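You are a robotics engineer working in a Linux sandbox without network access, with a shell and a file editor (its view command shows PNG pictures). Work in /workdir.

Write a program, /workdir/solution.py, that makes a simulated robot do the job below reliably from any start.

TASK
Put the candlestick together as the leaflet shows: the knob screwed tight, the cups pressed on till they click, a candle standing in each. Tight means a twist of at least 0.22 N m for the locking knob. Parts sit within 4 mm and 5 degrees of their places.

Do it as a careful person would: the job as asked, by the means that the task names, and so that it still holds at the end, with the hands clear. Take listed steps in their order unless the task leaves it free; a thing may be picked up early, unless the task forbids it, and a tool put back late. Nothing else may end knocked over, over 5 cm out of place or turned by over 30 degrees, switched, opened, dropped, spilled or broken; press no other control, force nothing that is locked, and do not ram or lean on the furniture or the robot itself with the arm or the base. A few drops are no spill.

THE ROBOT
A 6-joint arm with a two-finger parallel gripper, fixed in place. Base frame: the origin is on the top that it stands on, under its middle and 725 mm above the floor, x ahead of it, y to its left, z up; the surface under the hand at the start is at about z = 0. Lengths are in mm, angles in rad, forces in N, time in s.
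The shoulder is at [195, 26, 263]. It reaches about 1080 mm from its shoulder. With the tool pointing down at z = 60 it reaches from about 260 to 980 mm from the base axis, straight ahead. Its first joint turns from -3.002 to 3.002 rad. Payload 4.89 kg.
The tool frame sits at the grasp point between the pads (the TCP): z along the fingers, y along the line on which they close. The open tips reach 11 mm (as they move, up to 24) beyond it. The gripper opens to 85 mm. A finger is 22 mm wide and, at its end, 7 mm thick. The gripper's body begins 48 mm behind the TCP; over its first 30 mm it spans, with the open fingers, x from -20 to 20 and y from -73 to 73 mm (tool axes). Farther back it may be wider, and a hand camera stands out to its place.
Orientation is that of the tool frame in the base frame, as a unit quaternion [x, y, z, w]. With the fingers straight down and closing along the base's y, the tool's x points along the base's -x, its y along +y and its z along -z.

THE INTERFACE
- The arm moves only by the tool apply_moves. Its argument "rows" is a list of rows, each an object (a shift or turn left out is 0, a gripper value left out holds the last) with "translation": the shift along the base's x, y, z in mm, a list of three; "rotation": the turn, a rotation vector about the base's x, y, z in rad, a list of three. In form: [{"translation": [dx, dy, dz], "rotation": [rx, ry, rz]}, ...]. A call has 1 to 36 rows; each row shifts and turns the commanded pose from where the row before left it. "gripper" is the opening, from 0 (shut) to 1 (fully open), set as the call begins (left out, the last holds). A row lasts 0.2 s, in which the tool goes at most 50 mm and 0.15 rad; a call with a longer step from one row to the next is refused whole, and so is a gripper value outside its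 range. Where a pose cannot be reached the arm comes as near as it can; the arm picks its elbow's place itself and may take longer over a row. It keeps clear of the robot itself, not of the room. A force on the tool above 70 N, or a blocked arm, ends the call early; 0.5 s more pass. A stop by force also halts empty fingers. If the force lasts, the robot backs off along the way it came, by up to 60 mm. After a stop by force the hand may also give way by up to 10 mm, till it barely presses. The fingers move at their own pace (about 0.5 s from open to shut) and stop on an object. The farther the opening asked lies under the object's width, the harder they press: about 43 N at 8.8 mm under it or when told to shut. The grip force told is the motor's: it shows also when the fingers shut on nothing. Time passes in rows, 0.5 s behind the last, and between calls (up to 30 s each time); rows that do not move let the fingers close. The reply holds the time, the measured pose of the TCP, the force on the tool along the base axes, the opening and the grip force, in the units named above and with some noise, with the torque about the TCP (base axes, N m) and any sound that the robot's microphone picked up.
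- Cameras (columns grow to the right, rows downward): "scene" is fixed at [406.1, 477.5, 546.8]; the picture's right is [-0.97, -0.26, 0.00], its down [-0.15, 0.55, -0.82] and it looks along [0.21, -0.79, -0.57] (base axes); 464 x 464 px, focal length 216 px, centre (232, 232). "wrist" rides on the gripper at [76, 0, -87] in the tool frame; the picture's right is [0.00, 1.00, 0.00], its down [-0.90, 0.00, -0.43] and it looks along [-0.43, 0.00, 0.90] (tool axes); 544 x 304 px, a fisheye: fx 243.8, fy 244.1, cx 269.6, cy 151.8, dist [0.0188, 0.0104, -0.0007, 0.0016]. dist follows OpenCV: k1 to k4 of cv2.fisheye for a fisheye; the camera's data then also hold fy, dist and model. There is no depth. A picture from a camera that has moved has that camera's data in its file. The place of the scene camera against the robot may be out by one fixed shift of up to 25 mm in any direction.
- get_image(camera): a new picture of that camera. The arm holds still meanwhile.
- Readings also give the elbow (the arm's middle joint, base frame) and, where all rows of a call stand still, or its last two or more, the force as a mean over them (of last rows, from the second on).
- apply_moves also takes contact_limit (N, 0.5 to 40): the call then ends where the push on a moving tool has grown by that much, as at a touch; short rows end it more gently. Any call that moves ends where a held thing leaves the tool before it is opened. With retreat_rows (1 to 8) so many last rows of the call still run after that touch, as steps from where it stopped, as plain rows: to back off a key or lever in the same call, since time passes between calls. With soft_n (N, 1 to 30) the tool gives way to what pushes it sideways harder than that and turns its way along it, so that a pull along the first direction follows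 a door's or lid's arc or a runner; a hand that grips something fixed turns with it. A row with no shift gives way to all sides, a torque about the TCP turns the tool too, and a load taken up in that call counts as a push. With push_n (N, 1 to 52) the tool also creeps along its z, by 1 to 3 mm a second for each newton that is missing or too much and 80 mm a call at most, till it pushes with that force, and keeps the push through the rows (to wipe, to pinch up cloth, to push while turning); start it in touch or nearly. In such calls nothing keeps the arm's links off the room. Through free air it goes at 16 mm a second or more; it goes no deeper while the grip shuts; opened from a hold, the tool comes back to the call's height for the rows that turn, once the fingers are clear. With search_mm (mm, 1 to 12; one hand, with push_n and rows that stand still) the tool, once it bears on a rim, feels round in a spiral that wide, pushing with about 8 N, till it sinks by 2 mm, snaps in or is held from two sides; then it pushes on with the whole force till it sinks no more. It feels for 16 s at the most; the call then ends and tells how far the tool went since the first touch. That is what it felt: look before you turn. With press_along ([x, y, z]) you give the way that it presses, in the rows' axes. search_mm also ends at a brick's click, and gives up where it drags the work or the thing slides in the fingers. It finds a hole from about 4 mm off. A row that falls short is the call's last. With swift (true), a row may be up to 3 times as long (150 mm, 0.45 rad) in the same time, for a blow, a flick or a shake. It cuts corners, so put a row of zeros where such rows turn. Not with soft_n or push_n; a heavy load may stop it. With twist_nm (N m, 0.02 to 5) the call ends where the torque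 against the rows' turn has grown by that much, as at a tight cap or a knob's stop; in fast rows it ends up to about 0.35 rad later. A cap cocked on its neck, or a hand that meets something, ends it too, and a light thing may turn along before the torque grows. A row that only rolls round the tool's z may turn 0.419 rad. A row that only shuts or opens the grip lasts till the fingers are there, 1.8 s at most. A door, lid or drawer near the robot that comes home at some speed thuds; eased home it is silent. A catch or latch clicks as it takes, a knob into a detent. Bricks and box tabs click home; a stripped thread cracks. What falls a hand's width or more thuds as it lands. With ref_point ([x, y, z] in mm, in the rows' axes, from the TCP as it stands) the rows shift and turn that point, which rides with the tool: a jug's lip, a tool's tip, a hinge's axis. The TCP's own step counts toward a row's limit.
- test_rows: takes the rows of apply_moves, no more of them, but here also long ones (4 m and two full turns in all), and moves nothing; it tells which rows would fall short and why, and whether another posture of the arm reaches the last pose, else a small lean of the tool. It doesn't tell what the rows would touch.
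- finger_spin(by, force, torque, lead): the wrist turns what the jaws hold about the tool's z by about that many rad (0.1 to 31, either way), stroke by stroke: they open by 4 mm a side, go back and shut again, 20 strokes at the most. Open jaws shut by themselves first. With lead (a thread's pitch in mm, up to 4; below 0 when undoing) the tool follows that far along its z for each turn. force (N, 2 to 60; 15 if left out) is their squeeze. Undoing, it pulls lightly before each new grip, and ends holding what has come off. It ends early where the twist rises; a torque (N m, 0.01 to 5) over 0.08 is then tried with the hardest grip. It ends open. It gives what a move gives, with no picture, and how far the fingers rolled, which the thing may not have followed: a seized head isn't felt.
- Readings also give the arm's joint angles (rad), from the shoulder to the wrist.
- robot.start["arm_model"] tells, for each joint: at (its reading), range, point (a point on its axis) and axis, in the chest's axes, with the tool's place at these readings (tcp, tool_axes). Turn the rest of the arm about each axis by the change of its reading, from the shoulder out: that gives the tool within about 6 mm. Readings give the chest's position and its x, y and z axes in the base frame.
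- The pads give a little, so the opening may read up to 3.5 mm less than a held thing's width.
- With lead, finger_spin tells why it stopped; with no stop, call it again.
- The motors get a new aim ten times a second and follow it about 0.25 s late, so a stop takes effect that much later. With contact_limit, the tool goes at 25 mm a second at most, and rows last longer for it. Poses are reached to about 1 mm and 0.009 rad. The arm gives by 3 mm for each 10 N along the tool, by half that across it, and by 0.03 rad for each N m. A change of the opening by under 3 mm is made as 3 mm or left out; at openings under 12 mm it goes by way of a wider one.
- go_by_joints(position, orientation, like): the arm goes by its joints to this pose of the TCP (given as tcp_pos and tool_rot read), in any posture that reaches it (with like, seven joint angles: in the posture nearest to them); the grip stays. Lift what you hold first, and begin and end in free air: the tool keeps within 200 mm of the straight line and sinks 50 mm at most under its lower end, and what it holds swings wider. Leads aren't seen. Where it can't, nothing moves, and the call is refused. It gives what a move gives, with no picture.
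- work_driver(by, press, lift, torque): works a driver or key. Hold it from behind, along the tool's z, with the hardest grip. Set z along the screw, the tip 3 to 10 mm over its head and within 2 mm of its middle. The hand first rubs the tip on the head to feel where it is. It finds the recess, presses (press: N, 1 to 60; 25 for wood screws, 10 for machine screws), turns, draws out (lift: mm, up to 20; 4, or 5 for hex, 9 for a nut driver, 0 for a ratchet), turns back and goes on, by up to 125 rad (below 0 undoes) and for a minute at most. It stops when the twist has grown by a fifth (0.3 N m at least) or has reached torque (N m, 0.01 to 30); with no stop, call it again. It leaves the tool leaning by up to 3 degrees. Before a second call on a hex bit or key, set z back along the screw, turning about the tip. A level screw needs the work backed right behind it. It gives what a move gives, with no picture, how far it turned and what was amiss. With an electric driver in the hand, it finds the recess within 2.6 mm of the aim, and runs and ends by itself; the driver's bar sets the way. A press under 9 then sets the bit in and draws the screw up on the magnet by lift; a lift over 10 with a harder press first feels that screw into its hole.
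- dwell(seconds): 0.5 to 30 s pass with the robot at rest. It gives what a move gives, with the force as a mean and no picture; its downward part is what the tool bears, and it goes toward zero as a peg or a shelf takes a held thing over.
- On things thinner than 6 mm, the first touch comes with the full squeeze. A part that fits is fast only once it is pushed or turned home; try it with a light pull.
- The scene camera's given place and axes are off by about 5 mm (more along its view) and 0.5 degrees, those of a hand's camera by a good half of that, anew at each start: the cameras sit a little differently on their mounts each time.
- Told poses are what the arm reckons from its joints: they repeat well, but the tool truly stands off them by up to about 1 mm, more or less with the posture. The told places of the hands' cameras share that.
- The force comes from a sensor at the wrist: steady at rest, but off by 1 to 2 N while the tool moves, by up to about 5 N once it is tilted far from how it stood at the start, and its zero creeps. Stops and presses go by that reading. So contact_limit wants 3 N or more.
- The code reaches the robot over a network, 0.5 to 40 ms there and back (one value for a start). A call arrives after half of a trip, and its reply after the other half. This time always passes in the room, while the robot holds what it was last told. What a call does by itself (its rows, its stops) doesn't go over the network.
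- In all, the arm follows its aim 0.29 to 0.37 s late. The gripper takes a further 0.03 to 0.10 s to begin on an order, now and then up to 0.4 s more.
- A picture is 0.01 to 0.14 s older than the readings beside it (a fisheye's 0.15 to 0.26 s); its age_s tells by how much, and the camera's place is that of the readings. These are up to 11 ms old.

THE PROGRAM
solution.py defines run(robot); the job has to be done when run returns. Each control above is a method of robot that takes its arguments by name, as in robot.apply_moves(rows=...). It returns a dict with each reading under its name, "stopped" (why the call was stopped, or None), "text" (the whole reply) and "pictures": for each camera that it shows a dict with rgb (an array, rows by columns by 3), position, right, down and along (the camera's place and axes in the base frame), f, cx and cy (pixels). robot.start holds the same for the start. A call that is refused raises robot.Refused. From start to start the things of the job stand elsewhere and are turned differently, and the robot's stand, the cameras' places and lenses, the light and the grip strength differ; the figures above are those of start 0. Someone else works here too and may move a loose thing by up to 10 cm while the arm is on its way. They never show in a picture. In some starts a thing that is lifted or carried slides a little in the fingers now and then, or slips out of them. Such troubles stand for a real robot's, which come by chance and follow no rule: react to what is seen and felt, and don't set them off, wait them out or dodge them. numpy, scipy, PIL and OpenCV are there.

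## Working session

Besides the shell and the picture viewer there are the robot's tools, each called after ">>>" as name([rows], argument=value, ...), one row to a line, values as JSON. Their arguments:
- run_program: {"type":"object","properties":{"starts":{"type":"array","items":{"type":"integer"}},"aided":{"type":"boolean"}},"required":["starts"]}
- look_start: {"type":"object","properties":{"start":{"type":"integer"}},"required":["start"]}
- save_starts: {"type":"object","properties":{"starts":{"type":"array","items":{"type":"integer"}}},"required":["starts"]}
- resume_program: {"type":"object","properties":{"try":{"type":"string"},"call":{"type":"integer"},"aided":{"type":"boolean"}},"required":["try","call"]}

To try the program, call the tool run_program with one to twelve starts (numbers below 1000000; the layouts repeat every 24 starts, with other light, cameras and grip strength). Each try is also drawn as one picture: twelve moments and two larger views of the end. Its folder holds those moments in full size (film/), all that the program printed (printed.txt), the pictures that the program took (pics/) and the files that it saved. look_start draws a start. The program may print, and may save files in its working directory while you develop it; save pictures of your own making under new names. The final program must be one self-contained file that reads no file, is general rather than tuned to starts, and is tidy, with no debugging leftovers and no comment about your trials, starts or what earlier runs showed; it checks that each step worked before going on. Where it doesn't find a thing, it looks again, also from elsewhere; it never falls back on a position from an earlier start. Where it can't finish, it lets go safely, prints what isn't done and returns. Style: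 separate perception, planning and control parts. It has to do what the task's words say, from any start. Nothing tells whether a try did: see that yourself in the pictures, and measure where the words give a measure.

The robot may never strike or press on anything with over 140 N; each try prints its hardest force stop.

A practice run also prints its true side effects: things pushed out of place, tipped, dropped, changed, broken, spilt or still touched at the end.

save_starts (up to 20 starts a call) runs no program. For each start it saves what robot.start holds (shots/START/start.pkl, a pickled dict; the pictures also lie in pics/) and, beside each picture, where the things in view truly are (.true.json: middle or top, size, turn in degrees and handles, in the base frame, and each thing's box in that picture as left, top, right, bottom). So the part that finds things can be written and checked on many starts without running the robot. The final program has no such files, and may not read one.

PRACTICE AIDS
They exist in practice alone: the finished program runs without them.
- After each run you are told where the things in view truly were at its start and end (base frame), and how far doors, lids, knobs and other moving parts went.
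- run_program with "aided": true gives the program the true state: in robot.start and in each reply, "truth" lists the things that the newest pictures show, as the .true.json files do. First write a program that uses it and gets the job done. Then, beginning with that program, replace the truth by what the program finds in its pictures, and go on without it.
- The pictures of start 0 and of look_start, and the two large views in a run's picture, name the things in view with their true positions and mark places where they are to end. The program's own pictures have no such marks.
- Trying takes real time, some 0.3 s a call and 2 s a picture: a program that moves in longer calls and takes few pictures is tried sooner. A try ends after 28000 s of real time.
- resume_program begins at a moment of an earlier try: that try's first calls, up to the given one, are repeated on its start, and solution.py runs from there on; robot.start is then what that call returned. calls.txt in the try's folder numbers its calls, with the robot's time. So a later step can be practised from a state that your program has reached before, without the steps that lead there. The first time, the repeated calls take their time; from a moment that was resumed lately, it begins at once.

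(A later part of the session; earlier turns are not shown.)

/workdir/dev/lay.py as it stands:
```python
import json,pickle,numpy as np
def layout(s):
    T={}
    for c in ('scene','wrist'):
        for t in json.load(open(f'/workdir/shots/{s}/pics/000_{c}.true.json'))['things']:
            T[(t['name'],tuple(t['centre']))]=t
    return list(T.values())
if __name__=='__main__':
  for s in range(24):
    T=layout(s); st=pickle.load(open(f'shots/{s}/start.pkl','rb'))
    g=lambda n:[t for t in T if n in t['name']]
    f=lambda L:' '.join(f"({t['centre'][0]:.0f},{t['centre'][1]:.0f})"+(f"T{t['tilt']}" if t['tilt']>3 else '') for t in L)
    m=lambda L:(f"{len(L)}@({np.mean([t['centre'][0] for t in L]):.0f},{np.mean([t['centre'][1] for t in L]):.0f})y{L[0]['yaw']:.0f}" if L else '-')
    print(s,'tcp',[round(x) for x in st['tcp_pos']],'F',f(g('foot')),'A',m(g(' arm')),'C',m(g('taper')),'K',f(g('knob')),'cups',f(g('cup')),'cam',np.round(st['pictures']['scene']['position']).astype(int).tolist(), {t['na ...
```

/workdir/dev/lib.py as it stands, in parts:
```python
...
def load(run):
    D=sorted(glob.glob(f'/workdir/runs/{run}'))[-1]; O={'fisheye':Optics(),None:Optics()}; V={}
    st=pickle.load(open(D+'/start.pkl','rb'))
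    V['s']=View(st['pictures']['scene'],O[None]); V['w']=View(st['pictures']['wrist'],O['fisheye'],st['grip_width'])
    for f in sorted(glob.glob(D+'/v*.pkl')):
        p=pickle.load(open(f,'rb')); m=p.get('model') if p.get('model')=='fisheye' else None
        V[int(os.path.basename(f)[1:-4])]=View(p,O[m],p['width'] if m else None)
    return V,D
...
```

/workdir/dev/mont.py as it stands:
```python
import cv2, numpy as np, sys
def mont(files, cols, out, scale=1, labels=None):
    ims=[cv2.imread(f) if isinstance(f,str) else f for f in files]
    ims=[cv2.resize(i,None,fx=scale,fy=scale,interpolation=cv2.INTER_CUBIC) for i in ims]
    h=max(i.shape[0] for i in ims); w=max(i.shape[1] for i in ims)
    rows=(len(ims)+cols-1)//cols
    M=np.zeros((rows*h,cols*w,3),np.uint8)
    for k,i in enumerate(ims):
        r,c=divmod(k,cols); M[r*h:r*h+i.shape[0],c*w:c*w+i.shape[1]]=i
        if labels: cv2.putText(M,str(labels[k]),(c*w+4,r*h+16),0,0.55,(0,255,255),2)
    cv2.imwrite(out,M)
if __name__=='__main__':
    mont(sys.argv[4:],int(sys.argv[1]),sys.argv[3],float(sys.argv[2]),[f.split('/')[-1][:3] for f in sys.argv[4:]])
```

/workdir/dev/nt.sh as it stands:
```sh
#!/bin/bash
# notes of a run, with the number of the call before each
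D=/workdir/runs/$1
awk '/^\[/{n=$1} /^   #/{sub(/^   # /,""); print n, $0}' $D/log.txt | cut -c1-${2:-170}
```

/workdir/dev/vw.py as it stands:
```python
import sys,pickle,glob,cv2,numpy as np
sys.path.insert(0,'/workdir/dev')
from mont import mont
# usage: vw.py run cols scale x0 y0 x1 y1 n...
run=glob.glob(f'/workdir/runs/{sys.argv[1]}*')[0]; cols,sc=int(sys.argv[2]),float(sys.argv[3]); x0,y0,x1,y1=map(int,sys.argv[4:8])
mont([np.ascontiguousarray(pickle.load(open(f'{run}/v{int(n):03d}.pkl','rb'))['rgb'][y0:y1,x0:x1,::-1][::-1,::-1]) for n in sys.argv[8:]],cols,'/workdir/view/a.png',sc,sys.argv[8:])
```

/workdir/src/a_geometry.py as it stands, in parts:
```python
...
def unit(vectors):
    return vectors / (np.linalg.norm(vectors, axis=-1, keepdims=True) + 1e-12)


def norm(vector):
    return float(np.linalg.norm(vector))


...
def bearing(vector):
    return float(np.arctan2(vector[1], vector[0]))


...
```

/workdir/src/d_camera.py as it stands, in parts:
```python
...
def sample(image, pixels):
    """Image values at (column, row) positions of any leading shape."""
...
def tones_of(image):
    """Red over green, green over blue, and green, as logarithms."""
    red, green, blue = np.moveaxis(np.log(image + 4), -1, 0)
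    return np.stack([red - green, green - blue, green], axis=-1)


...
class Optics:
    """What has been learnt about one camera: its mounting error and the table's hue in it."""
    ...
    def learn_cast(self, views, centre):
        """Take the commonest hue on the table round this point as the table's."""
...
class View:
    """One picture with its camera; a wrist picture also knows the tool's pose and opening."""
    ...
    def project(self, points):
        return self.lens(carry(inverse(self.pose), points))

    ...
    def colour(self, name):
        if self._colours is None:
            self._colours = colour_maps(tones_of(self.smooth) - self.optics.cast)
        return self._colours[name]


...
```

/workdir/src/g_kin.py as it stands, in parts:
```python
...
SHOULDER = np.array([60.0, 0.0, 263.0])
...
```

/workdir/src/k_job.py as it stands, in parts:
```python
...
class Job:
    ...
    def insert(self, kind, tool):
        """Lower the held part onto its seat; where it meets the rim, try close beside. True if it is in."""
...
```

```bash
cd /workdir; dev/nt.sh 018_start7 | head -30; dev/nt.sh 018_start2 150 | awk '/DROPPED/{n++} n>=1' | grep -v "spot [ck]\|holder\|no way" | head -48; python3 dev/vw.py 018_start7 3 0.8 0 0 544 304 2 4 7 10 13 16
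```

```text
[4] leaflet False
[13] foot [585.0 220.0 0.0] 0.00 [583.3 210.2 0.1] [0.6 -3.1 16.8]
[77] DROPPED arm [814.6 -185.5 121.0]
[78] SETBACK a arm slipped out of the fingers
[99] spot arm ((0.44 (842.00 -223.00 40.00) True) (0.17 (872.00 -237.00 5.00) False) (0.16 (841.00 -159.00 40.00) False) (0.14 (853.00 -229.00 5.00) F
[102] pick arm (45 20 0 0 10.00) 23 0.83 [-0.8 -0.7 -0.1] [842.1 -222.9 40.0]
[103] at grip [-0.7 -0.3 0.1]
[108] DROPPED arm [804.6 -219.8 207.5]
[109] SETBACK a arm slipped out of the fingers
[128] spot arm ((0.71 (879.00 -435.00 5.00) True) (0.38 (807.00 -200.00 40.00) True) (0.38 (881.00 -435.00 5.00) False) (0.18 (846.00 -148.00 40.00) F
[131] pick arm (45 20 0 0 10.00) 23 0.78 [-0.9 -0.7 0.2] [806.6 -200.0 39.7]
[132] at grip [0.0 -0.3 -0.7]
[137] held arm 0.91 [-0.5 0.2 -0.2] [0.2 0.3 -0.0]
[137] carrier 0 0.91 [-0.1 0.1 0.0] [-0.0 -0.0 -0.0]
[139] insert arm 0.31 [-0.2 -0.2] [0.6 0.6 1.0]
[142] confirm arm 0 0.78 [-3.8 -0.1 2.1] 2.53
[151] examined arm 0.78 [878.9 -435.1 4.4] 90.17
[151] truth (([877.0 -437.0 5.0] 90))
[151] hemmed in 0 287
[155] shoved [-34.6 59.3 0.0]
[166] examined arm 0.73 [868.3 -389.0 4.3] 90.23
[166] truth (([867.0 -391.0 5.0] 90))
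[166] hemmed in 0 538
[170] shoved [-49.2 49.0 0.0]
[181] examined arm 0.77 [841.3 -348.9 4.4] 90.70
[181] truth (([840.0 -351.0 5.0] 90))
[181] hemmed in 0 751
[185] shoved [69.3 0.6 -0.0]
[196] examined arm 0.78 [894.3 -355.0 4.9] 90.36
[196] truth (([893.0 -356.0 5.0] 90))
[196] hemmed in 0 534
[200] shoved [-70.9 0.2 0.0]
[211] examined arm 0.78 [829.6 -353.5 4.3] 90.97
[211] truth (([828.0 -355.0 5.0] 90))
[211] hemmed in 0 717
[215] shoved [69.8 -0.2 -0.0]
[226] examined arm 0.79 [888.4 -355.3 4.4] 89.98
[226] truth (([887.0 -357.0 5.0] 90))
[226] hemmed in 0 544
[230] shoved [-70.5 -0.0 0.0]
[241] examined arm 0.84 [837.0 -372.0 4.4] 89.55
[241] truth (([836.0 -373.0 5.0] 90))
[241] hemmed in 0 706
[245] shoved [60.8 34.6 -0.0]
[256] examined arm 0.78 [889.7 -344.1 4.1] 90.42
[256] truth (([888.0 -346.0 5.0] 90))
[256] hemmed in 0 541
[260] shoved [-68.2 -18.7 -0.0]
[271] examined arm 0.82 [830.9 -375.5 4.6] 89.82
[271] truth (([830.0 -377.0 5.0] 90))
```

View /workdir/view/a.png

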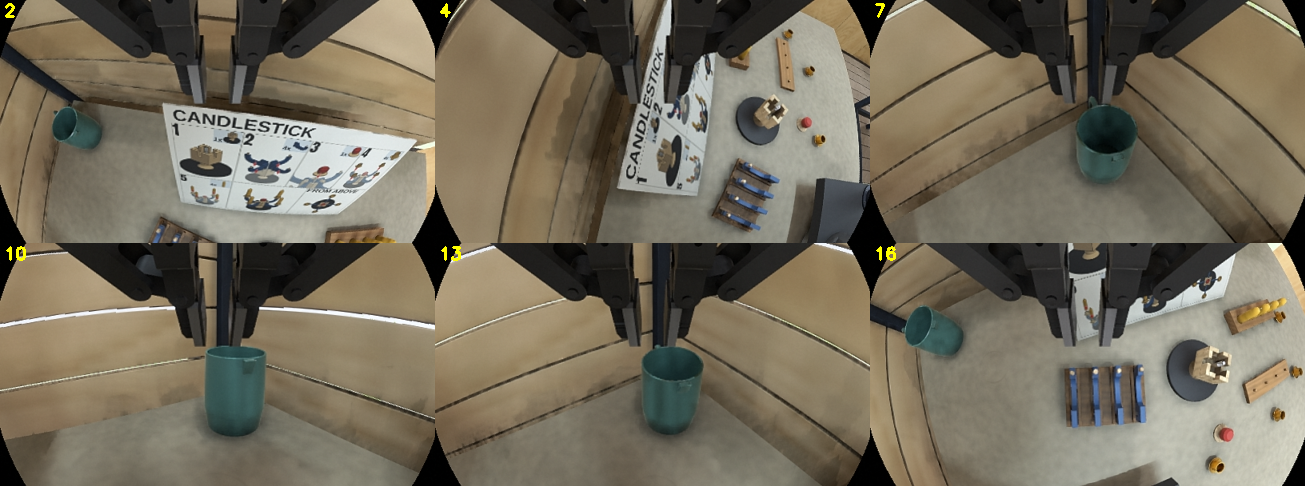

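```bash
cd /workdir; cat > /tmp/t.py <<'E'
import sys; sys.path.insert(0,'/workdir/dev')
from lib import *
V,D=load('018_start7'); start=V['w'].tool[:3,3]; print(start)
V['w'].optics.learn_cast([V[2],V[4]],start); V['s'].optics.learn_cast([V['s']],start); print(V['w'].optics.cast,V['s'].optics.cast)
T=tones_of(V[16].smooth); print('table',T[230:260,100:200].mean((0,1)),T[130:160,400:420].mean((0,1)), 'foot',V[16].project(np.array([327+55.,-365,10])), sample(T,V[16].project(np.array([[327+55.,-365,10],[327,-310,10]]))))
T=tones_of(V[2].smooth); print('wall',T[150:200,450:500].mean((0,1)))
ims=[]
for k in (2,4):
    ims.append(V[k].rgb[::-1,::-1,::-1].copy())
    ims.append((np.dstack([V[k].colour(c) for c in('paper','table','black')])*255).astype(np.uint8)[::-1,::-1].copy())
mont(ims,2,'/workdir/view/a.png',1)
E
python3 /tmp/t.py
```

```text
[ 600.28 -203.24  339.39]
[-0.03  0.02  0.  ] [-0.    0.05  0.  ]
table [-0.01  0.01  4.5 ] [0.04 0.13 4.85] foot [147.44 175.  ] [[-0.02 -0.04  4.14]
 [-0.07 -0.07  4.46]]
wall [-0.04  0.13  4.3 ]
```

View /workdir/view/a.png

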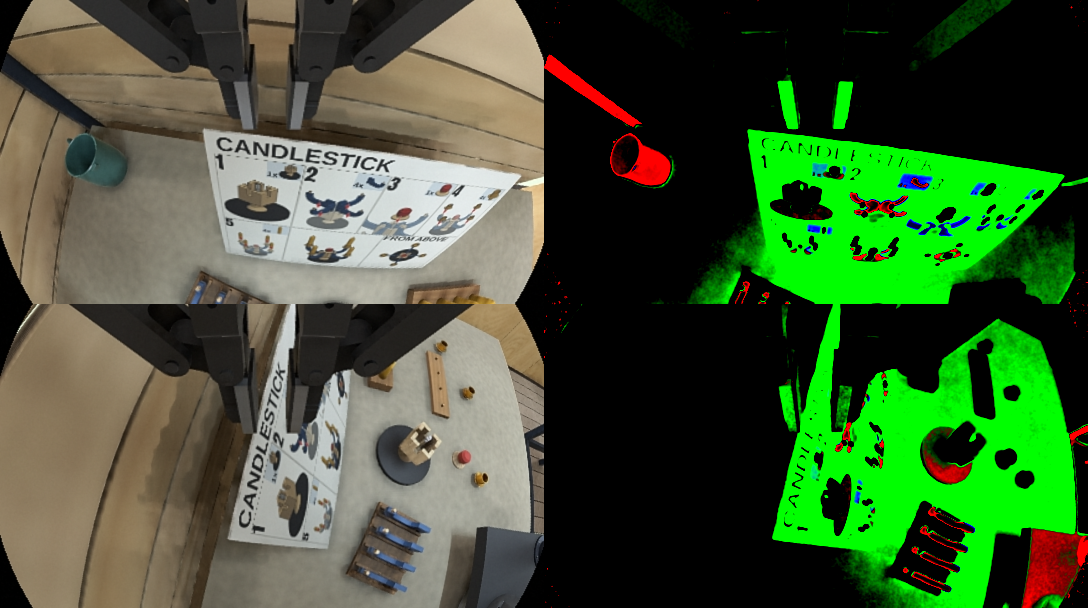

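```bash
cd /workdir; cat > /tmp/t.py <<'E'
import sys; sys.path.insert(0,'/workdir/dev')
from lib import *
for s in range(24):
    st=pickle.load(open(f'shots/{s}/start.pkl','rb')); p=np.array(st['tcp_pos']); o=(p-SHOULDER)*[1,1,0]
    T=layout(s); L=[t for t in T if t['name']=='leaflet']; c=np.mean([t['centre'] for t in T if t['name']!='leaflet'],0)-SHOULDER
    v=View(st['pictures']['scene'],Optics()); v.optics.learn_cast([v],p); a=v.optics.cast[:2].copy()
    v.optics.learn_cast([v],SHOULDER*[1,1,0]+300*unit(o)); b=v.optics.cast[:2]
    print(s,'r %.0f b %.2f z %.0f'%(norm(o),bearing(o),p[2]),'work b %.2f r %.0f'%(bearing(c),norm(c[:2])),a,b-a,[round(norm((np.array(t['centre'])-SHOULDER)[:2])) for t in L])
E
python3 /tmp/t.py
```

```text
0 r 496 b -1.10 z 318 work b -0.23 r 492 [0.02 0.12] [-0. -0.] []
1 r 397 b -0.75 z 320 work b -1.23 r 497 [0.06 0.14] [0.   0.01] []
2 r 405 b -0.58 z 325 work b -0.59 r 507 [0.01 0.11] [-0. -0.] []
3 r 522 b -1.26 z 271 work b -1.11 r 547 [0.04 0.12] [0.01 0.01] []
4 r 387 b -0.42 z 260 work b -0.98 r 442 [0.04 0.16] [0. 0.] [631]
5 r 565 b -1.39 z 364 work b -1.14 r 539 [0.01 0.1 ] [0.   0.01] []
6 r 417 b -0.09 z 328 work b 0.14 r 448 [0.08 0.16] [-0. -0.] [675]
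7 r 578 b -0.36 z 340 work b -1.06 r 496 [-0.    0.05] [0.05 0.1 ] [614]
8 r 510 b -0.29 z 324 work b -0.53 r 545 [0.03 0.13] [-0.   -0.01] []
9 r 525 b 0.12 z 319 work b -0.59 r 525 [0.07 0.12] [-0.   -0.01] []
10 r 409 b -0.34 z 345 work b -0.16 r 509 [0.03 0.11] [-0.  0.] []
11 r 402 b 0.08 z 286 work b -0.52 r 501 [0.05 0.13] [-0. -0.] []
12 r 460 b -0.56 z 275 work b -1.21 r 475 [0.01 0.12] [0.01 0.01] []
13 r 533 b -0.55 z 322 work b -0.18 r 490 [0.   0.08] [0. 0.] []
14 r 454 b -1.51 z 308 work b -1.16 r 543 [-0.05  0.06] [0.01 0.01] []
15 r 379 b -0.14 z 301 work b -0.70 r 476 [0.05 0.1 ] [ 0. -0.] []
16 r 384 b -0.55 z 327 work b -0.88 r 440 [0.03 0.13] [0. 0.] [626]
17 r 587 b -0.93 z 332 work b -1.19 r 531 [0.05 0.12] [-0.02 -0.01] [560]
18 r 475 b -0.51 z 320 work b -0.81 r 521 [0.01 0.11] [-0.   -0.01] []
19 r 410 b -0.83 z 313 work b -0.58 r 471 [0.09 0.14] [-0. -0.] []
20 r 587 b -1.15 z 355 work b -0.57 r 503 [0.05 0.13] [ 0. -0.] [732]
21 r 568 b -1.74 z 285 work b -1.00 r 483 [0.05 0.15] [-0. -0.] []
22 r 482 b -1.23 z 363 work b -0.66 r 508 [0.07 0.17] [-0.   -0.01] []
23 r 511 b -0.64 z 316 work b -1.05 r 564 [0.04 0.12] [-0.  0.] [726]
```

```bash
cd /workdir; ls; wc -l src/*.py; cat dev/mk.sh; ls runs
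```

```text
bak
dev
pics
runs
shots
solution.py
src
start0
view
   104 src/a_geometry.py
   247 src/b_shapes.py
   140 src/c_world.py
   253 src/d_camera.py
   110 src/e_chart.py
   141 src/f_recognise.py
    64 src/g_kin.py
   320 src/h_plan.py
   141 src/i_hand.py
   199 src/j_scout.py
   327 src/k_job.py
  2046 total
#!/bin/bash
cd /workdir; cat src/[a-z]_*.py dev/harness.py "$@" > solution.py
002_start1
004_start16
005_start9
006_start9
007_start9
008_start9
009_start9
010_start9
011_start1
011_start10
011_start4
012_start0
012_start12
012_start20
012_start22
012_start3
012_start5
012_start6
012_start8
013_start0
013_start13
013_start20
013_start9
014_start0
014_start1
014_start10
014_start12
014_start16
014_start4
015_start0
016_start4
017_start100
017_start101
017_start102
017_start107
017_start108
017_start112
018_start13
018_start2
018_start7
018_start9
```

```bash
cd /workdir; cat src/a_*.py src/b_*.py src/c_*.py
```

```text
"""Assemble the candlestick: four arms into the foot, the knob, four cups, four candles.

Lengths are in mm and angles in rad.  A pose is a 4 x 4 matrix in the base frame.
"""
import re
from dataclasses import dataclass
from functools import lru_cache
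from itertools import product

import cv2
import numpy as np
from scipy.ndimage import maximum_filter
from scipy.spatial.transform import Rotation

# ======================================================================================
# Geometry
# ======================================================================================

EX, EY, UP = np.eye(3)
deg = np.radians


def frame(rotation=None, position=(0, 0, 0)):
    pose = np.eye(4)
    if rotation is not None:
        pose[:3, :3] = rotation
    pose[:3, 3] = position
    return pose


def turn(vector):
    return Rotation.from_rotvec(vector).as_matrix()


def turn_vector(rotation):
    return Rotation.from_matrix(rotation).as_rotvec()


def upright(x, y, z=0.0, yaw=0.0):
    return frame(turn(yaw * UP), (x, y, z))


def shifted(pose, shift):
    return frame(pose[:3, :3], pose[:3, 3] + shift)


def turned(pose, vector, about=None):
    """The pose turned by a rotation vector about a point (its own origin by default)."""
    about = pose[:3, 3] if about is None else about
    rotation = turn(vector)
    return frame(rotation @ pose[:3, :3], about + rotation @ (pose[:3, 3] - about))


def inverse(pose):
    return frame(pose[:3, :3].T, -pose[:3, :3].T @ pose[:3, 3])


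def carry(pose, points):
    return np.asarray(points, float) @ pose[:3, :3].T + pose[:3, 3]


def unit(vectors):
    return vectors / (np.linalg.norm(vectors, axis=-1, keepdims=True) + 1e-12)


def norm(vector):
    return float(np.linalg.norm(vector))


def wrap(angle):
    return (angle + np.pi) % (2 * np.pi) - np.pi


def bearing(vector):
    return float(np.arctan2(vector[1], vector[0]))


def level(yaw):
    return np.array([np.cos(yaw), np.sin(yaw), 0.0])


def angle_between(a, b):
    return float(np.arccos(np.clip(unit(a) @ unit(b), -1, 1)))


def alike(first, second, distance):
    """Whether two poses are within a distance of each other and turned much the same."""
    return norm(first[:3, 3] - second[:3, 3]) < distance and norm(first[:3, :3] - second[:3, :3]) < 0.3


def tilt_of(pose):
    return angle_between(pose[:3, 2], UP)


def straightened(pose, about=None):
    """The pose turned the shortest way so that its z points up."""
    return turned(pose, unit(np.cross(pose[:3, 2], UP)) * tilt_of(pose), about)


def pointing_down(heading, lean=0.0):
    """Tool rotation with the camera facing the heading; a lean swings the tips that way too."""
    return turn(heading * UP) @ turn(-lean * EY) @ np.diag([-1.0, 1.0, -1.0])


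# ======================================================================================
# Shapes of the kit, of what stands round it, and of the hand
# ======================================================================================
# A shape tells how far points are from it.  The kit's shapes also give sample points on the
# edges that an eye may see, as rows of (point, tangent, outward direction of an outline).
# A "solid" is a pair of a shape and its pose.

FOOT_TOP, STUD_TOP = 101.0, 115.0
ARM_TOP, PEG_RADIUS = 102.0, 109.7      # an arm's frame is that of the foot it hangs in
CUP_FLOOR = 15.2


def edge_rows(points, tangents, outward):
    points = np.atleast_2d(points)
    return np.hstack([points, np.broadcast_to(tangents, points.shape),
                      np.broadcast_to(outward, points.shape)])


def line_edge(start, end, outward=(0, 0, 0), spacing=3.0, margin=1.8):
    start, end = np.array(start, float), np.array(end, float)
    length = norm(end - start)
    count = max(1, round((length - 2 * margin) / spacing) + 1)
    along = np.linspace(margin, length - margin, count) if count > 1 else np.array([length / 2])
    tangent = (end - start) / length
    return edge_rows(start + along[:, None] * tangent, tangent, outward)


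def turned_rows(rows, pose):
    """Edge samples given in a frame, expressed in the frame that holds this pose."""
    return np.c_[carry(pose, rows[:, :3]), (rows[:, 3:].reshape(-1, 3) @ pose[:3, :3].T).reshape(-1, 6)]


def box_distance(offsets):
    """Signed distance from a box, from how far a point is beyond each pair of its faces."""
    return np.linalg.norm(np.maximum(offsets, 0), axis=-1) + np.minimum(offsets.max(-1), 0)


class Outline:
    """A closed plane outline, counter-clockwise, with a table of signed distances."""

    def __init__(self, corners):
        self.corners = np.array(corners, float)
        sides = unit(np.roll(self.corners, -1, axis=0) - self.corners)
        self.normals = np.c_[sides[:, 1], -sides[:, 0]]
        self.sharp = (self.normals * np.roll(self.normals, 1, axis=0)).sum(1) < np.cos(deg(38))
        self.cell = max(0.25, np.ptp(self.corners, axis=0).max() / 600)
        self.low, self.high = self.corners.min(0) - 40, self.corners.max(0) + 40
        inner = np.zeros(np.ceil((self.high - self.low) / self.cell).astype(int)[::-1] + 2, np.uint8)
        cv2.fillPoly(inner, [np.round((self.corners - self.low) / self.cell).astype(np.int32)], 1)
        outside, inside = (cv2.distanceTransform(a, cv2.DIST_L2, 5) for a in (1 - inner, inner))
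        self.table = (outside - inside + inner) * self.cell

    def distance(self, u, v):
        a, b = np.clip(u, self.low[0], self.high[0]), np.clip(v, self.low[1], self.high[1])
        rows, columns = ((c - low) / self.cell + 0.5 for c, low in ((b, self.low[1]), (a, self.low[0])))
        return self.table[rows.astype(int), columns.astype(int)] + np.hypot(u - a, v - b)


class Shape:
    """corners span the shape; it looks the same again after a turn about z by period (0: any turn)."""

    def __init__(self, corners, colour=None, period=2 * np.pi):
        self.corners, self.colour, self.period = np.array(corners, float), colour, period
        self.middle = (self.corners.min(0) + self.corners.max(0)) / 2
        self.reach = float(np.linalg.norm(self.corners - self.middle, axis=1).max()) + 1

    def holds(self, points):
        return self.distance(points) < -0.3

    def underside(self, pose):
        return float(carry(pose, self.corners)[:, 2].min())

    @lru_cache(maxsize=None)
    def filling(self, spacing):
        """Points on a grid that fill the shape."""
        axes = [np.linspace(low, high, int((high - low) / spacing) + 2)
                for low, high in zip(self.corners.min(0), self.corners.max(0))]
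        points = np.stack(np.meshgrid(*[(a[1:] + a[:-1]) / 2 for a in axes]), axis=-1).reshape(-1, 3)
        return points[self.distance(points) < spacing / 4]


class Slab(Shape):
    """An outline in the x-z plane, with a thickness along y."""

    def __init__(self, corners, thickness, colour=None, period=2 * np.pi):
        self.outline, self.half = Outline(corners), thickness / 2
        super().__init__([(x, y, z) for x, z in corners for y in (-self.half, self.half)], colour, period)

    def distance(self, points):
        across = np.abs(points[..., 1]) - self.half
        return box_distance(np.stack([self.outline.distance(points[..., 0], points[..., 2]), across], axis=-1))

    @lru_cache(maxsize=None)
    def _creases(self):
        """Edge samples with the normals of the two faces that meet there, and if sharply."""
        corners, normals = (np.insert(a, 1, 0, axis=1) for a in (self.outline.corners, self.outline.normals))
        side, creases = self.half * EY, []
        for k, (corner, following) in enumerate(zip(corners, np.roll(corners, -1, axis=0))):
            creases += [(line_edge(corner + s * side, following + s * side, spacing=3.5), normals[k], s * EY, True)
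                        for s in (1, -1)]
            creases.append((line_edge(corner - side, corner + side, spacing=1.0, margin=2.0),
                            normals[k - 1], normals[k], self.outline.sharp[k]))
        counts = [len(crease[0]) for crease in creases]
        rows, *faces = zip(*creases)
        return np.vstack(rows), *(np.repeat(values, counts, axis=0) for values in faces)

    def edges(self, eye):
        rows, first, second, sharp = self._creases()
        facing = np.array([(normals * unit(eye - rows[:, :3])).sum(1) for normals in (first, second)])
        rim = (facing.max(0) > 0.1) & (facing.min(0) <= 0)
        return np.c_[rows[:, :6], (first + second) * rim[:, None]][rim | sharp & (facing.min(0) > 0)]


class Lathe(Shape):
    """A body of revolution about z, from its (radius, z) profile; faint corners show only as outlines."""

    def __init__(self, profile, colour=None, faint=(), spacing=3.0):
        self.profile, self.faint, self.spacing = np.array(profile, float), faint, spacing
        self.outline = Outline(profile + [(-r, z) for r, z in profile[-2:0:-1]])
        super().__init__([r * level(k * np.pi / 6) + z * UP for r, z in profile[1:-1] for k in range(12)], colour, 0.0)

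    def distance(self, points):
        return self.outline.distance(np.hypot(points[..., 0], points[..., 1]), points[..., 2])

    def edges(self, eye):
        return np.vstack([part(k, eye) for k in range(1, len(self.profile) - 1) for part in (self._ring, self._flanks)])

    def _ring(self, k, eye):
        radius, z = self.profile[k]
        angles = np.linspace(0, 2 * np.pi, max(12, int(2 * np.pi * radius / self.spacing)), False)
        radial = np.c_[np.cos(angles), np.sin(angles), 0 * angles]
        points = radius * radial + z * UP
        normals = [n[0] * radial + n[1] * UP for n in self.outline.normals[k - 1:k + 1]]
        facing = np.array([(n * unit(eye - points)).sum(1) for n in normals])
        rim = (facing.max(0) > 0) & (facing.min(0) <= 0)
        crease = (facing.min(0) > 0) & self.outline.sharp[k] & (k not in self.faint)
        tangents = np.c_[-radial[:, 1], radial[:, 0], 0 * angles]
        return edge_rows(points, tangents, (normals[0] + normals[1]) * rim[:, None])[rim | crease]

    def _flanks(self, k, eye):
        (r0, z0), (r1, z1) = self.profile[k:k + 2]
        rows = [np.zeros((0, 9))]
        if z1 - z0 > 2.4:
            cosine = (r0 + (r1 - r0) / (z1 - z0) * (eye[2] - z0)) / (norm(eye[:2]) + 1e-9)
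            for side in (1, -1) if abs(cosine) < 0.9 else ():
                radial = level(bearing(eye) + side * np.arccos(cosine))
                rows.append(line_edge(r0 * radial + z0 * UP, r1 * radial + z1 * UP, radial))
        return np.vstack(rows)


class Union(Shape):
    """Several solids taken as one shape."""

    def __init__(self, solids, colour=None):
        self.solids = solids
        super().__init__(np.vstack([carry(pose, shape.corners) for shape, pose in solids]), colour)

    def distance(self, points):
        return np.min([shape.distance(carry(inverse(pose), points)) for shape, pose in self.solids], axis=0)

    def edges(self, eye):
        return np.vstack([turned_rows(shape.edges(carry(inverse(pose), eye)), pose) for shape, pose in self.solids])


class FootShape(Shape):
    """A round plate, a neck, and a square box with a slot in each wall round the stud."""

    OUTER, INNER, SLOT, SILL, FLOOR = 28.0, 20.0, 5.5, 80.0, 50.0
    plate = Lathe([(0, 0), (72, 0), (72, 10.4), (0, 10.4)], 'black', faint=(1, 2), spacing=7.0)
    core = Lathe([(0, 10), (23, 10), (14, 25), (14, 56), (4, 56), (4, STUD_TOP), (0, STUD_TOP)])

    def __init__(self):
        a, b, g = self.OUTER, self.INNER, self.SLOT
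        corners = [(a, g), (a, a), (g, a), (g, b), (b, b), (b, g)]
        quarter = np.vstack([line_edge((*p, FOOT_TOP), (*q, FOOT_TOP), spacing=2.5)
                             for p, q in zip(corners, corners[1:] + corners[:1])])
        self.top = np.vstack([turned_rows(quarter, upright(0, 0, 0, k * np.pi / 2)) for k in range(4)])
        super().__init__(np.vstack([self.plate.corners, self.core.corners]), 'black', np.pi / 2)

    def distance(self, points):
        x, y, z = np.abs(points[..., 0]), np.abs(points[..., 1]), points[..., 2]
        box = box_distance(np.stack([x - self.OUTER, y - self.OUTER, np.maximum(self.FLOOR - z, z - FOOT_TOP)], -1))
        hollow = np.maximum(np.minimum(self.INNER - np.maximum(x, y), z - self.FLOOR - 6),
                            np.minimum(self.SLOT - np.minimum(x, y), z - self.SILL))
        return np.min([np.maximum(box, hollow), self.plate.distance(points), self.core.distance(points)], axis=0)

    def edges(self, eye):
        return np.vstack([self.top, self.plate.edges(eye)])


class HandShape(Shape):
    """What the fingers and their links hide from the hand's camera, a little oversize."""

    def __init__(self, width):
        self.half, self.tip = width / 2, tip_reach(width)
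        super().__init__(list(product((-21, 21), (-self.half - 62, self.half + 62), (-75, self.tip + 2))))

    def holds(self, points):
        x, y, back = np.abs(points[..., 0]), np.abs(points[..., 1]), self.tip - points[..., 2]
        pads = (x < 12.5) & (y > self.half - 1.2) & (y < self.half + 10 + 0.25 * back) & (back > -1.5) & (back < 45)
        gap = min(self.half - 1.2, 9)
        inner = np.interp(back, [36, 52, 71, 72], [self.half - 1.2, max(self.half - 8, gap), gap, -1])
        outer = np.interp(back, [36, 52, 100], [self.half + 30, self.half + 42, 75])
        return pads | (x < 21) & (y > inner) & (y < outer) & (back > 36) & (back < 100)

    def distance(self, points):
        return np.where(self.holds(points), -1.0, 10.0)


def tip_reach(width):
    """How far the finger tips lie beyond the TCP at this opening."""
    return 24.0 - 13.0 * (max(width, 0.0) / 85.0) ** 2.2


@lru_cache(maxsize=None)
def hand_shape(width):
    return HandShape(width)


def block(length, width, height, colour=None):
    return Slab([(-length / 2, 0), (length / 2, 0), (length / 2, height), (-length / 2, height)], width, colour, np.pi)


def post(radius, height, colour=None):
    return Lathe([(0, 0), (radius, 0), (radius, height), (0, height)], colour)


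FOOT = FootShape()
ARM = Union([(Slab([(10.5, 58), (19.5, 58), (19.5, 80), (28.5, 80), (28.5, 58), (85, 58), (98, 61), (108, 68),
                    (115, 78), (119, 90), (120, 96), (120, 102), (100, 102), (97.3, 91.5), (95, 85.5), (90.5, 81.3),
                    (84, 79.5), (58, 79.5), (52, 81), (47.5, 84.7), (44.3, 92), (41.5, 102), (10.5, 102)], 10.0),
              np.eye(4)),
             (Lathe([(0, 101), (4, 101), (4, 112.3), (3, 114), (0, 114)], faint=(1, 2, 3), spacing=1.6),
              upright(110, 0))], 'blue')
KNOB = Lathe([(0, 0), (23, 0), (23, 3.9), (11.6, 3.9), (11.6, 17), (16.2, 17), (16.2, 33), (10.8, 39.1), (0, 39.1)],
             'red', faint=(3, 4))
CUP = Lathe([(0, 0), (7.5, 0), (7.5, 12), (19.8, 15.6), (19.8, 16.4), (13, 15.3), (13, 33), (13.4, 34.9),
             (11.5, 35.2), (11, 32), (11, CUP_FLOOR), (0, CUP_FLOOR)], 'yellow', faint=(2, 4, 5, 9, 10))
CANDLE = Lathe([(0, 0), (8.6, 0), (10.1, 3.3), (10.2, 81), (9.2, 85.5), (7, 92), (4.5, 94.5), (1.5, 96), (0, 96)], 'yellow')

ARM_RACK, CANDLE_RACK, CUP_RACK = block(120, 165, 22, 'rack'), block(200, 60, 28, 'wood'), block(220, 54, 14, 'wood')
MUG = post(55, 110, 'teal')
LEAFLET = Slab([(-98, 0), (100, 0), (100, 265), (52, 265)], 420)       # the sheet faces -x
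WALL = Slab([(170, 0), (400, 0), (400, 1200), (170, 1200)], 900)        # in the leaflet's frame
STAND = [(block(300, 444, 33), upright(0, 0, 68)), (post(80, 330), upright(60, 0)), (post(45, 900), upright(-95, -165))]


# ======================================================================================
# The kit, and what is believed about the table
# ======================================================================================

PAD_HALF = 11.0


@dataclass(eq=False)
class Grip:
    pose: np.ndarray      # the tool in the part's frame
    width: float
    cost: float
    family: tuple         # shared by grips that differ only by a turn about a round part's axis


def grips(x, height, width, depths, pitches, spins=None, cost=0.0, centred=False):
    """Grips round an upright line through x, with the pads above a height or centred on it.

    The tips pass the line by one of the depths, of which the first is the best.
    """
    found = []
    for (rank, depth), pitch in product(enumerate(depths), pitches):
        rise = 0.0 if centred else depth * np.cos(deg(pitch)) + PAD_HALF * abs(np.sin(deg(pitch)))
        for spin in range(0, 360, 15) if spins is None else spins:
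            rotation = pointing_down(deg(spin), deg(pitch))
            pose = frame(rotation, (x, 0, height + rise) + (depth - tip_reach(width)) * rotation[:, 2])
            found.append(Grip(pose, width, cost + 8 * rank ** 2 + 0.4 * abs(pitch) + 6 * bool(pitch),
                              (x, depth, pitch, spins and spin, width)))
    return found


@dataclass(eq=False)
class Kind:
    name: str
    shape: Shape
    grips: list
    rests: tuple          # the tilts in which it can lie on the table
    holder: Shape         # the rack that it comes in ...
    raised: float         # ... and the height of its underside there
    carrier: 'Kind'       # what it is mounted on; None for the foot
    seats: list           # its places, each in the frame of its carrier
    entry: float          # how far above its seat it first meets the carrier
    slack: float          # how far above its seat it may stop when it has entered
    hover: float          # how far above its seat both can be seen well
    most_lean: float      # how far the hand may lean in mounting it


PITCHES = range(-80, 81, 10)
ARMS = Kind('arm', ARM,
            [grip for x, spin in product((45, 55, 66), (0, 180))
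             for grip in grips(x, 70.5, 10.0, (20,), range(-40, 41, 10), (spin,), 0.6 * (x - 45) + spin / 15)]
            + grips(28, 81.5, 35.0, (5, 2, 0), range(-55, 56, 5), (90, 270)),
            (deg(90), deg(-90)), ARM_RACK, 12.0, None, [upright(0, 0, 0, k * np.pi / 2) for k in range(4)],
            entry=44, slack=4.5, hover=66, most_lean=deg(32))
KNOBS = Kind('knob', KNOB, grips(0, 13.5, 32.3, (11, 6, 2), PITCHES),
             (deg(103), deg(180)), None, 0.0, None, [upright(0, 0, ARM_TOP)],
             entry=14, slack=11, hover=45, most_lean=deg(6))
CUPS = Kind('cup', CUP, grips(0, 17.4, 26.9, (10, 5, 2), PITCHES)
            + grips(0, 15.0, 39.0, (9,), [side * pitch for side in (1, -1) for pitch in range(60, 131, 10)], cost=60, centred=True),
            (deg(50), deg(107), deg(180)), CUP_RACK, 14.0, ARMS, [upright(PEG_RADIUS, 0, ARM_TOP + 0.5)] * 4,
            entry=15, slack=4.5, hover=52, most_lean=deg(23))
CANDLES = Kind('candle', CANDLE, grips(0, 42.5, 19.8, (20, 8, 0), PITCHES),
               (deg(90),), CANDLE_RACK, 6.0, CUPS, [upright(0, 0, CUP_FLOOR)] * 4,
               entry=21, slack=5, hover=55, most_lean=deg(62))
KINDS = ARMS, KNOBS, CUPS, CANDLES      # in the leaflet's order


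def resting(shape, place, yaw=0.0, tilt=0.0, height=0.0, spin=0.0):
    """The pose of a shape that is rolled by tilt, has its middle over a place and its underside at a height."""
    rotation = turn(yaw * UP) @ turn(tilt * EX) @ turn(spin * UP)
    middle = rotation @ shape.middle
    return frame(rotation, (place[0] - middle[0], place[1] - middle[1], height - shape.underside(frame(rotation))))


@dataclass(eq=False)
class Part:
    kind: Kind
    pose: np.ndarray
    sure: bool = True     # False while only its rough place is known

    @property
    def solid(self):
        return self.kind.shape, self.pose

    @property
    def middle(self):
        return carry(self.pose, self.kind.shape.middle)


class World:
    """Where the fixtures, the foot, the loose parts and the mounted parts are believed to be."""

    def __init__(self):
        self.fixtures = {}      # shape: pose
        self.holders = {}       # shape: pose
        self.foot = None
        self.loose = []
        self.mounted = {}       # (kind, index): pose in the foot's frame
        self.chart = None       # the last view of the whole table
        self.airspace = Outline([(-90, -220), (250, -220), (250, 150), (-90, 150)])     # known to be free of walls

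    def widen_airspace(self, places):
        corners = np.vstack([self.airspace.corners, places]).astype(np.float32)
        self.airspace = Outline(cv2.convexHull(corners)[:, 0])

    def placed(self, kind, index):
        """The solid of a mounted part, or of the foot."""
        return (FOOT, self.foot) if kind is None else (kind.shape, self.foot @ self.mounted[kind, index])

    def seat(self, kind, index):
        return straightened(self.placed(kind.carrier, index)[1] @ kind.seats[index])

    def move_foot(self, pose):
        """Put the foot at this pose, and all that is mounted right on its seat."""
        self.foot = pose
        for place in self.mounted:
            self.mounted[place] = inverse(pose) @ self.seat(*place)

    def free_seats(self, kind):
        return [index for index in range(len(kind.seats)) if (kind, index) not in self.mounted]

    def surroundings(self):
        return STAND + list(self.fixtures.items())

    def candlestick(self, left_out=()):
        """The solids of the foot and of what is mounted, but for a (kind, index) place."""
        places = [] if self.foot is None else [(None, 0), *self.mounted]
        return [self.placed(*place) for place in places if place != left_out]

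    def solids(self, *left_out):
        """All that is known, but for some loose parts."""
        return (self.surroundings() + list(self.holders.items()) + self.candlestick()
                + [part.solid for part in self.loose if part not in left_out])

    def neighbours(self, part, reach):
        """The other loose parts within reach of this one, nearest first."""
        near = [other for other in self.loose if other is not part and norm(other.middle - part.middle) < reach]
        return sorted(near, key=lambda other: norm(other.middle - part.middle))
```

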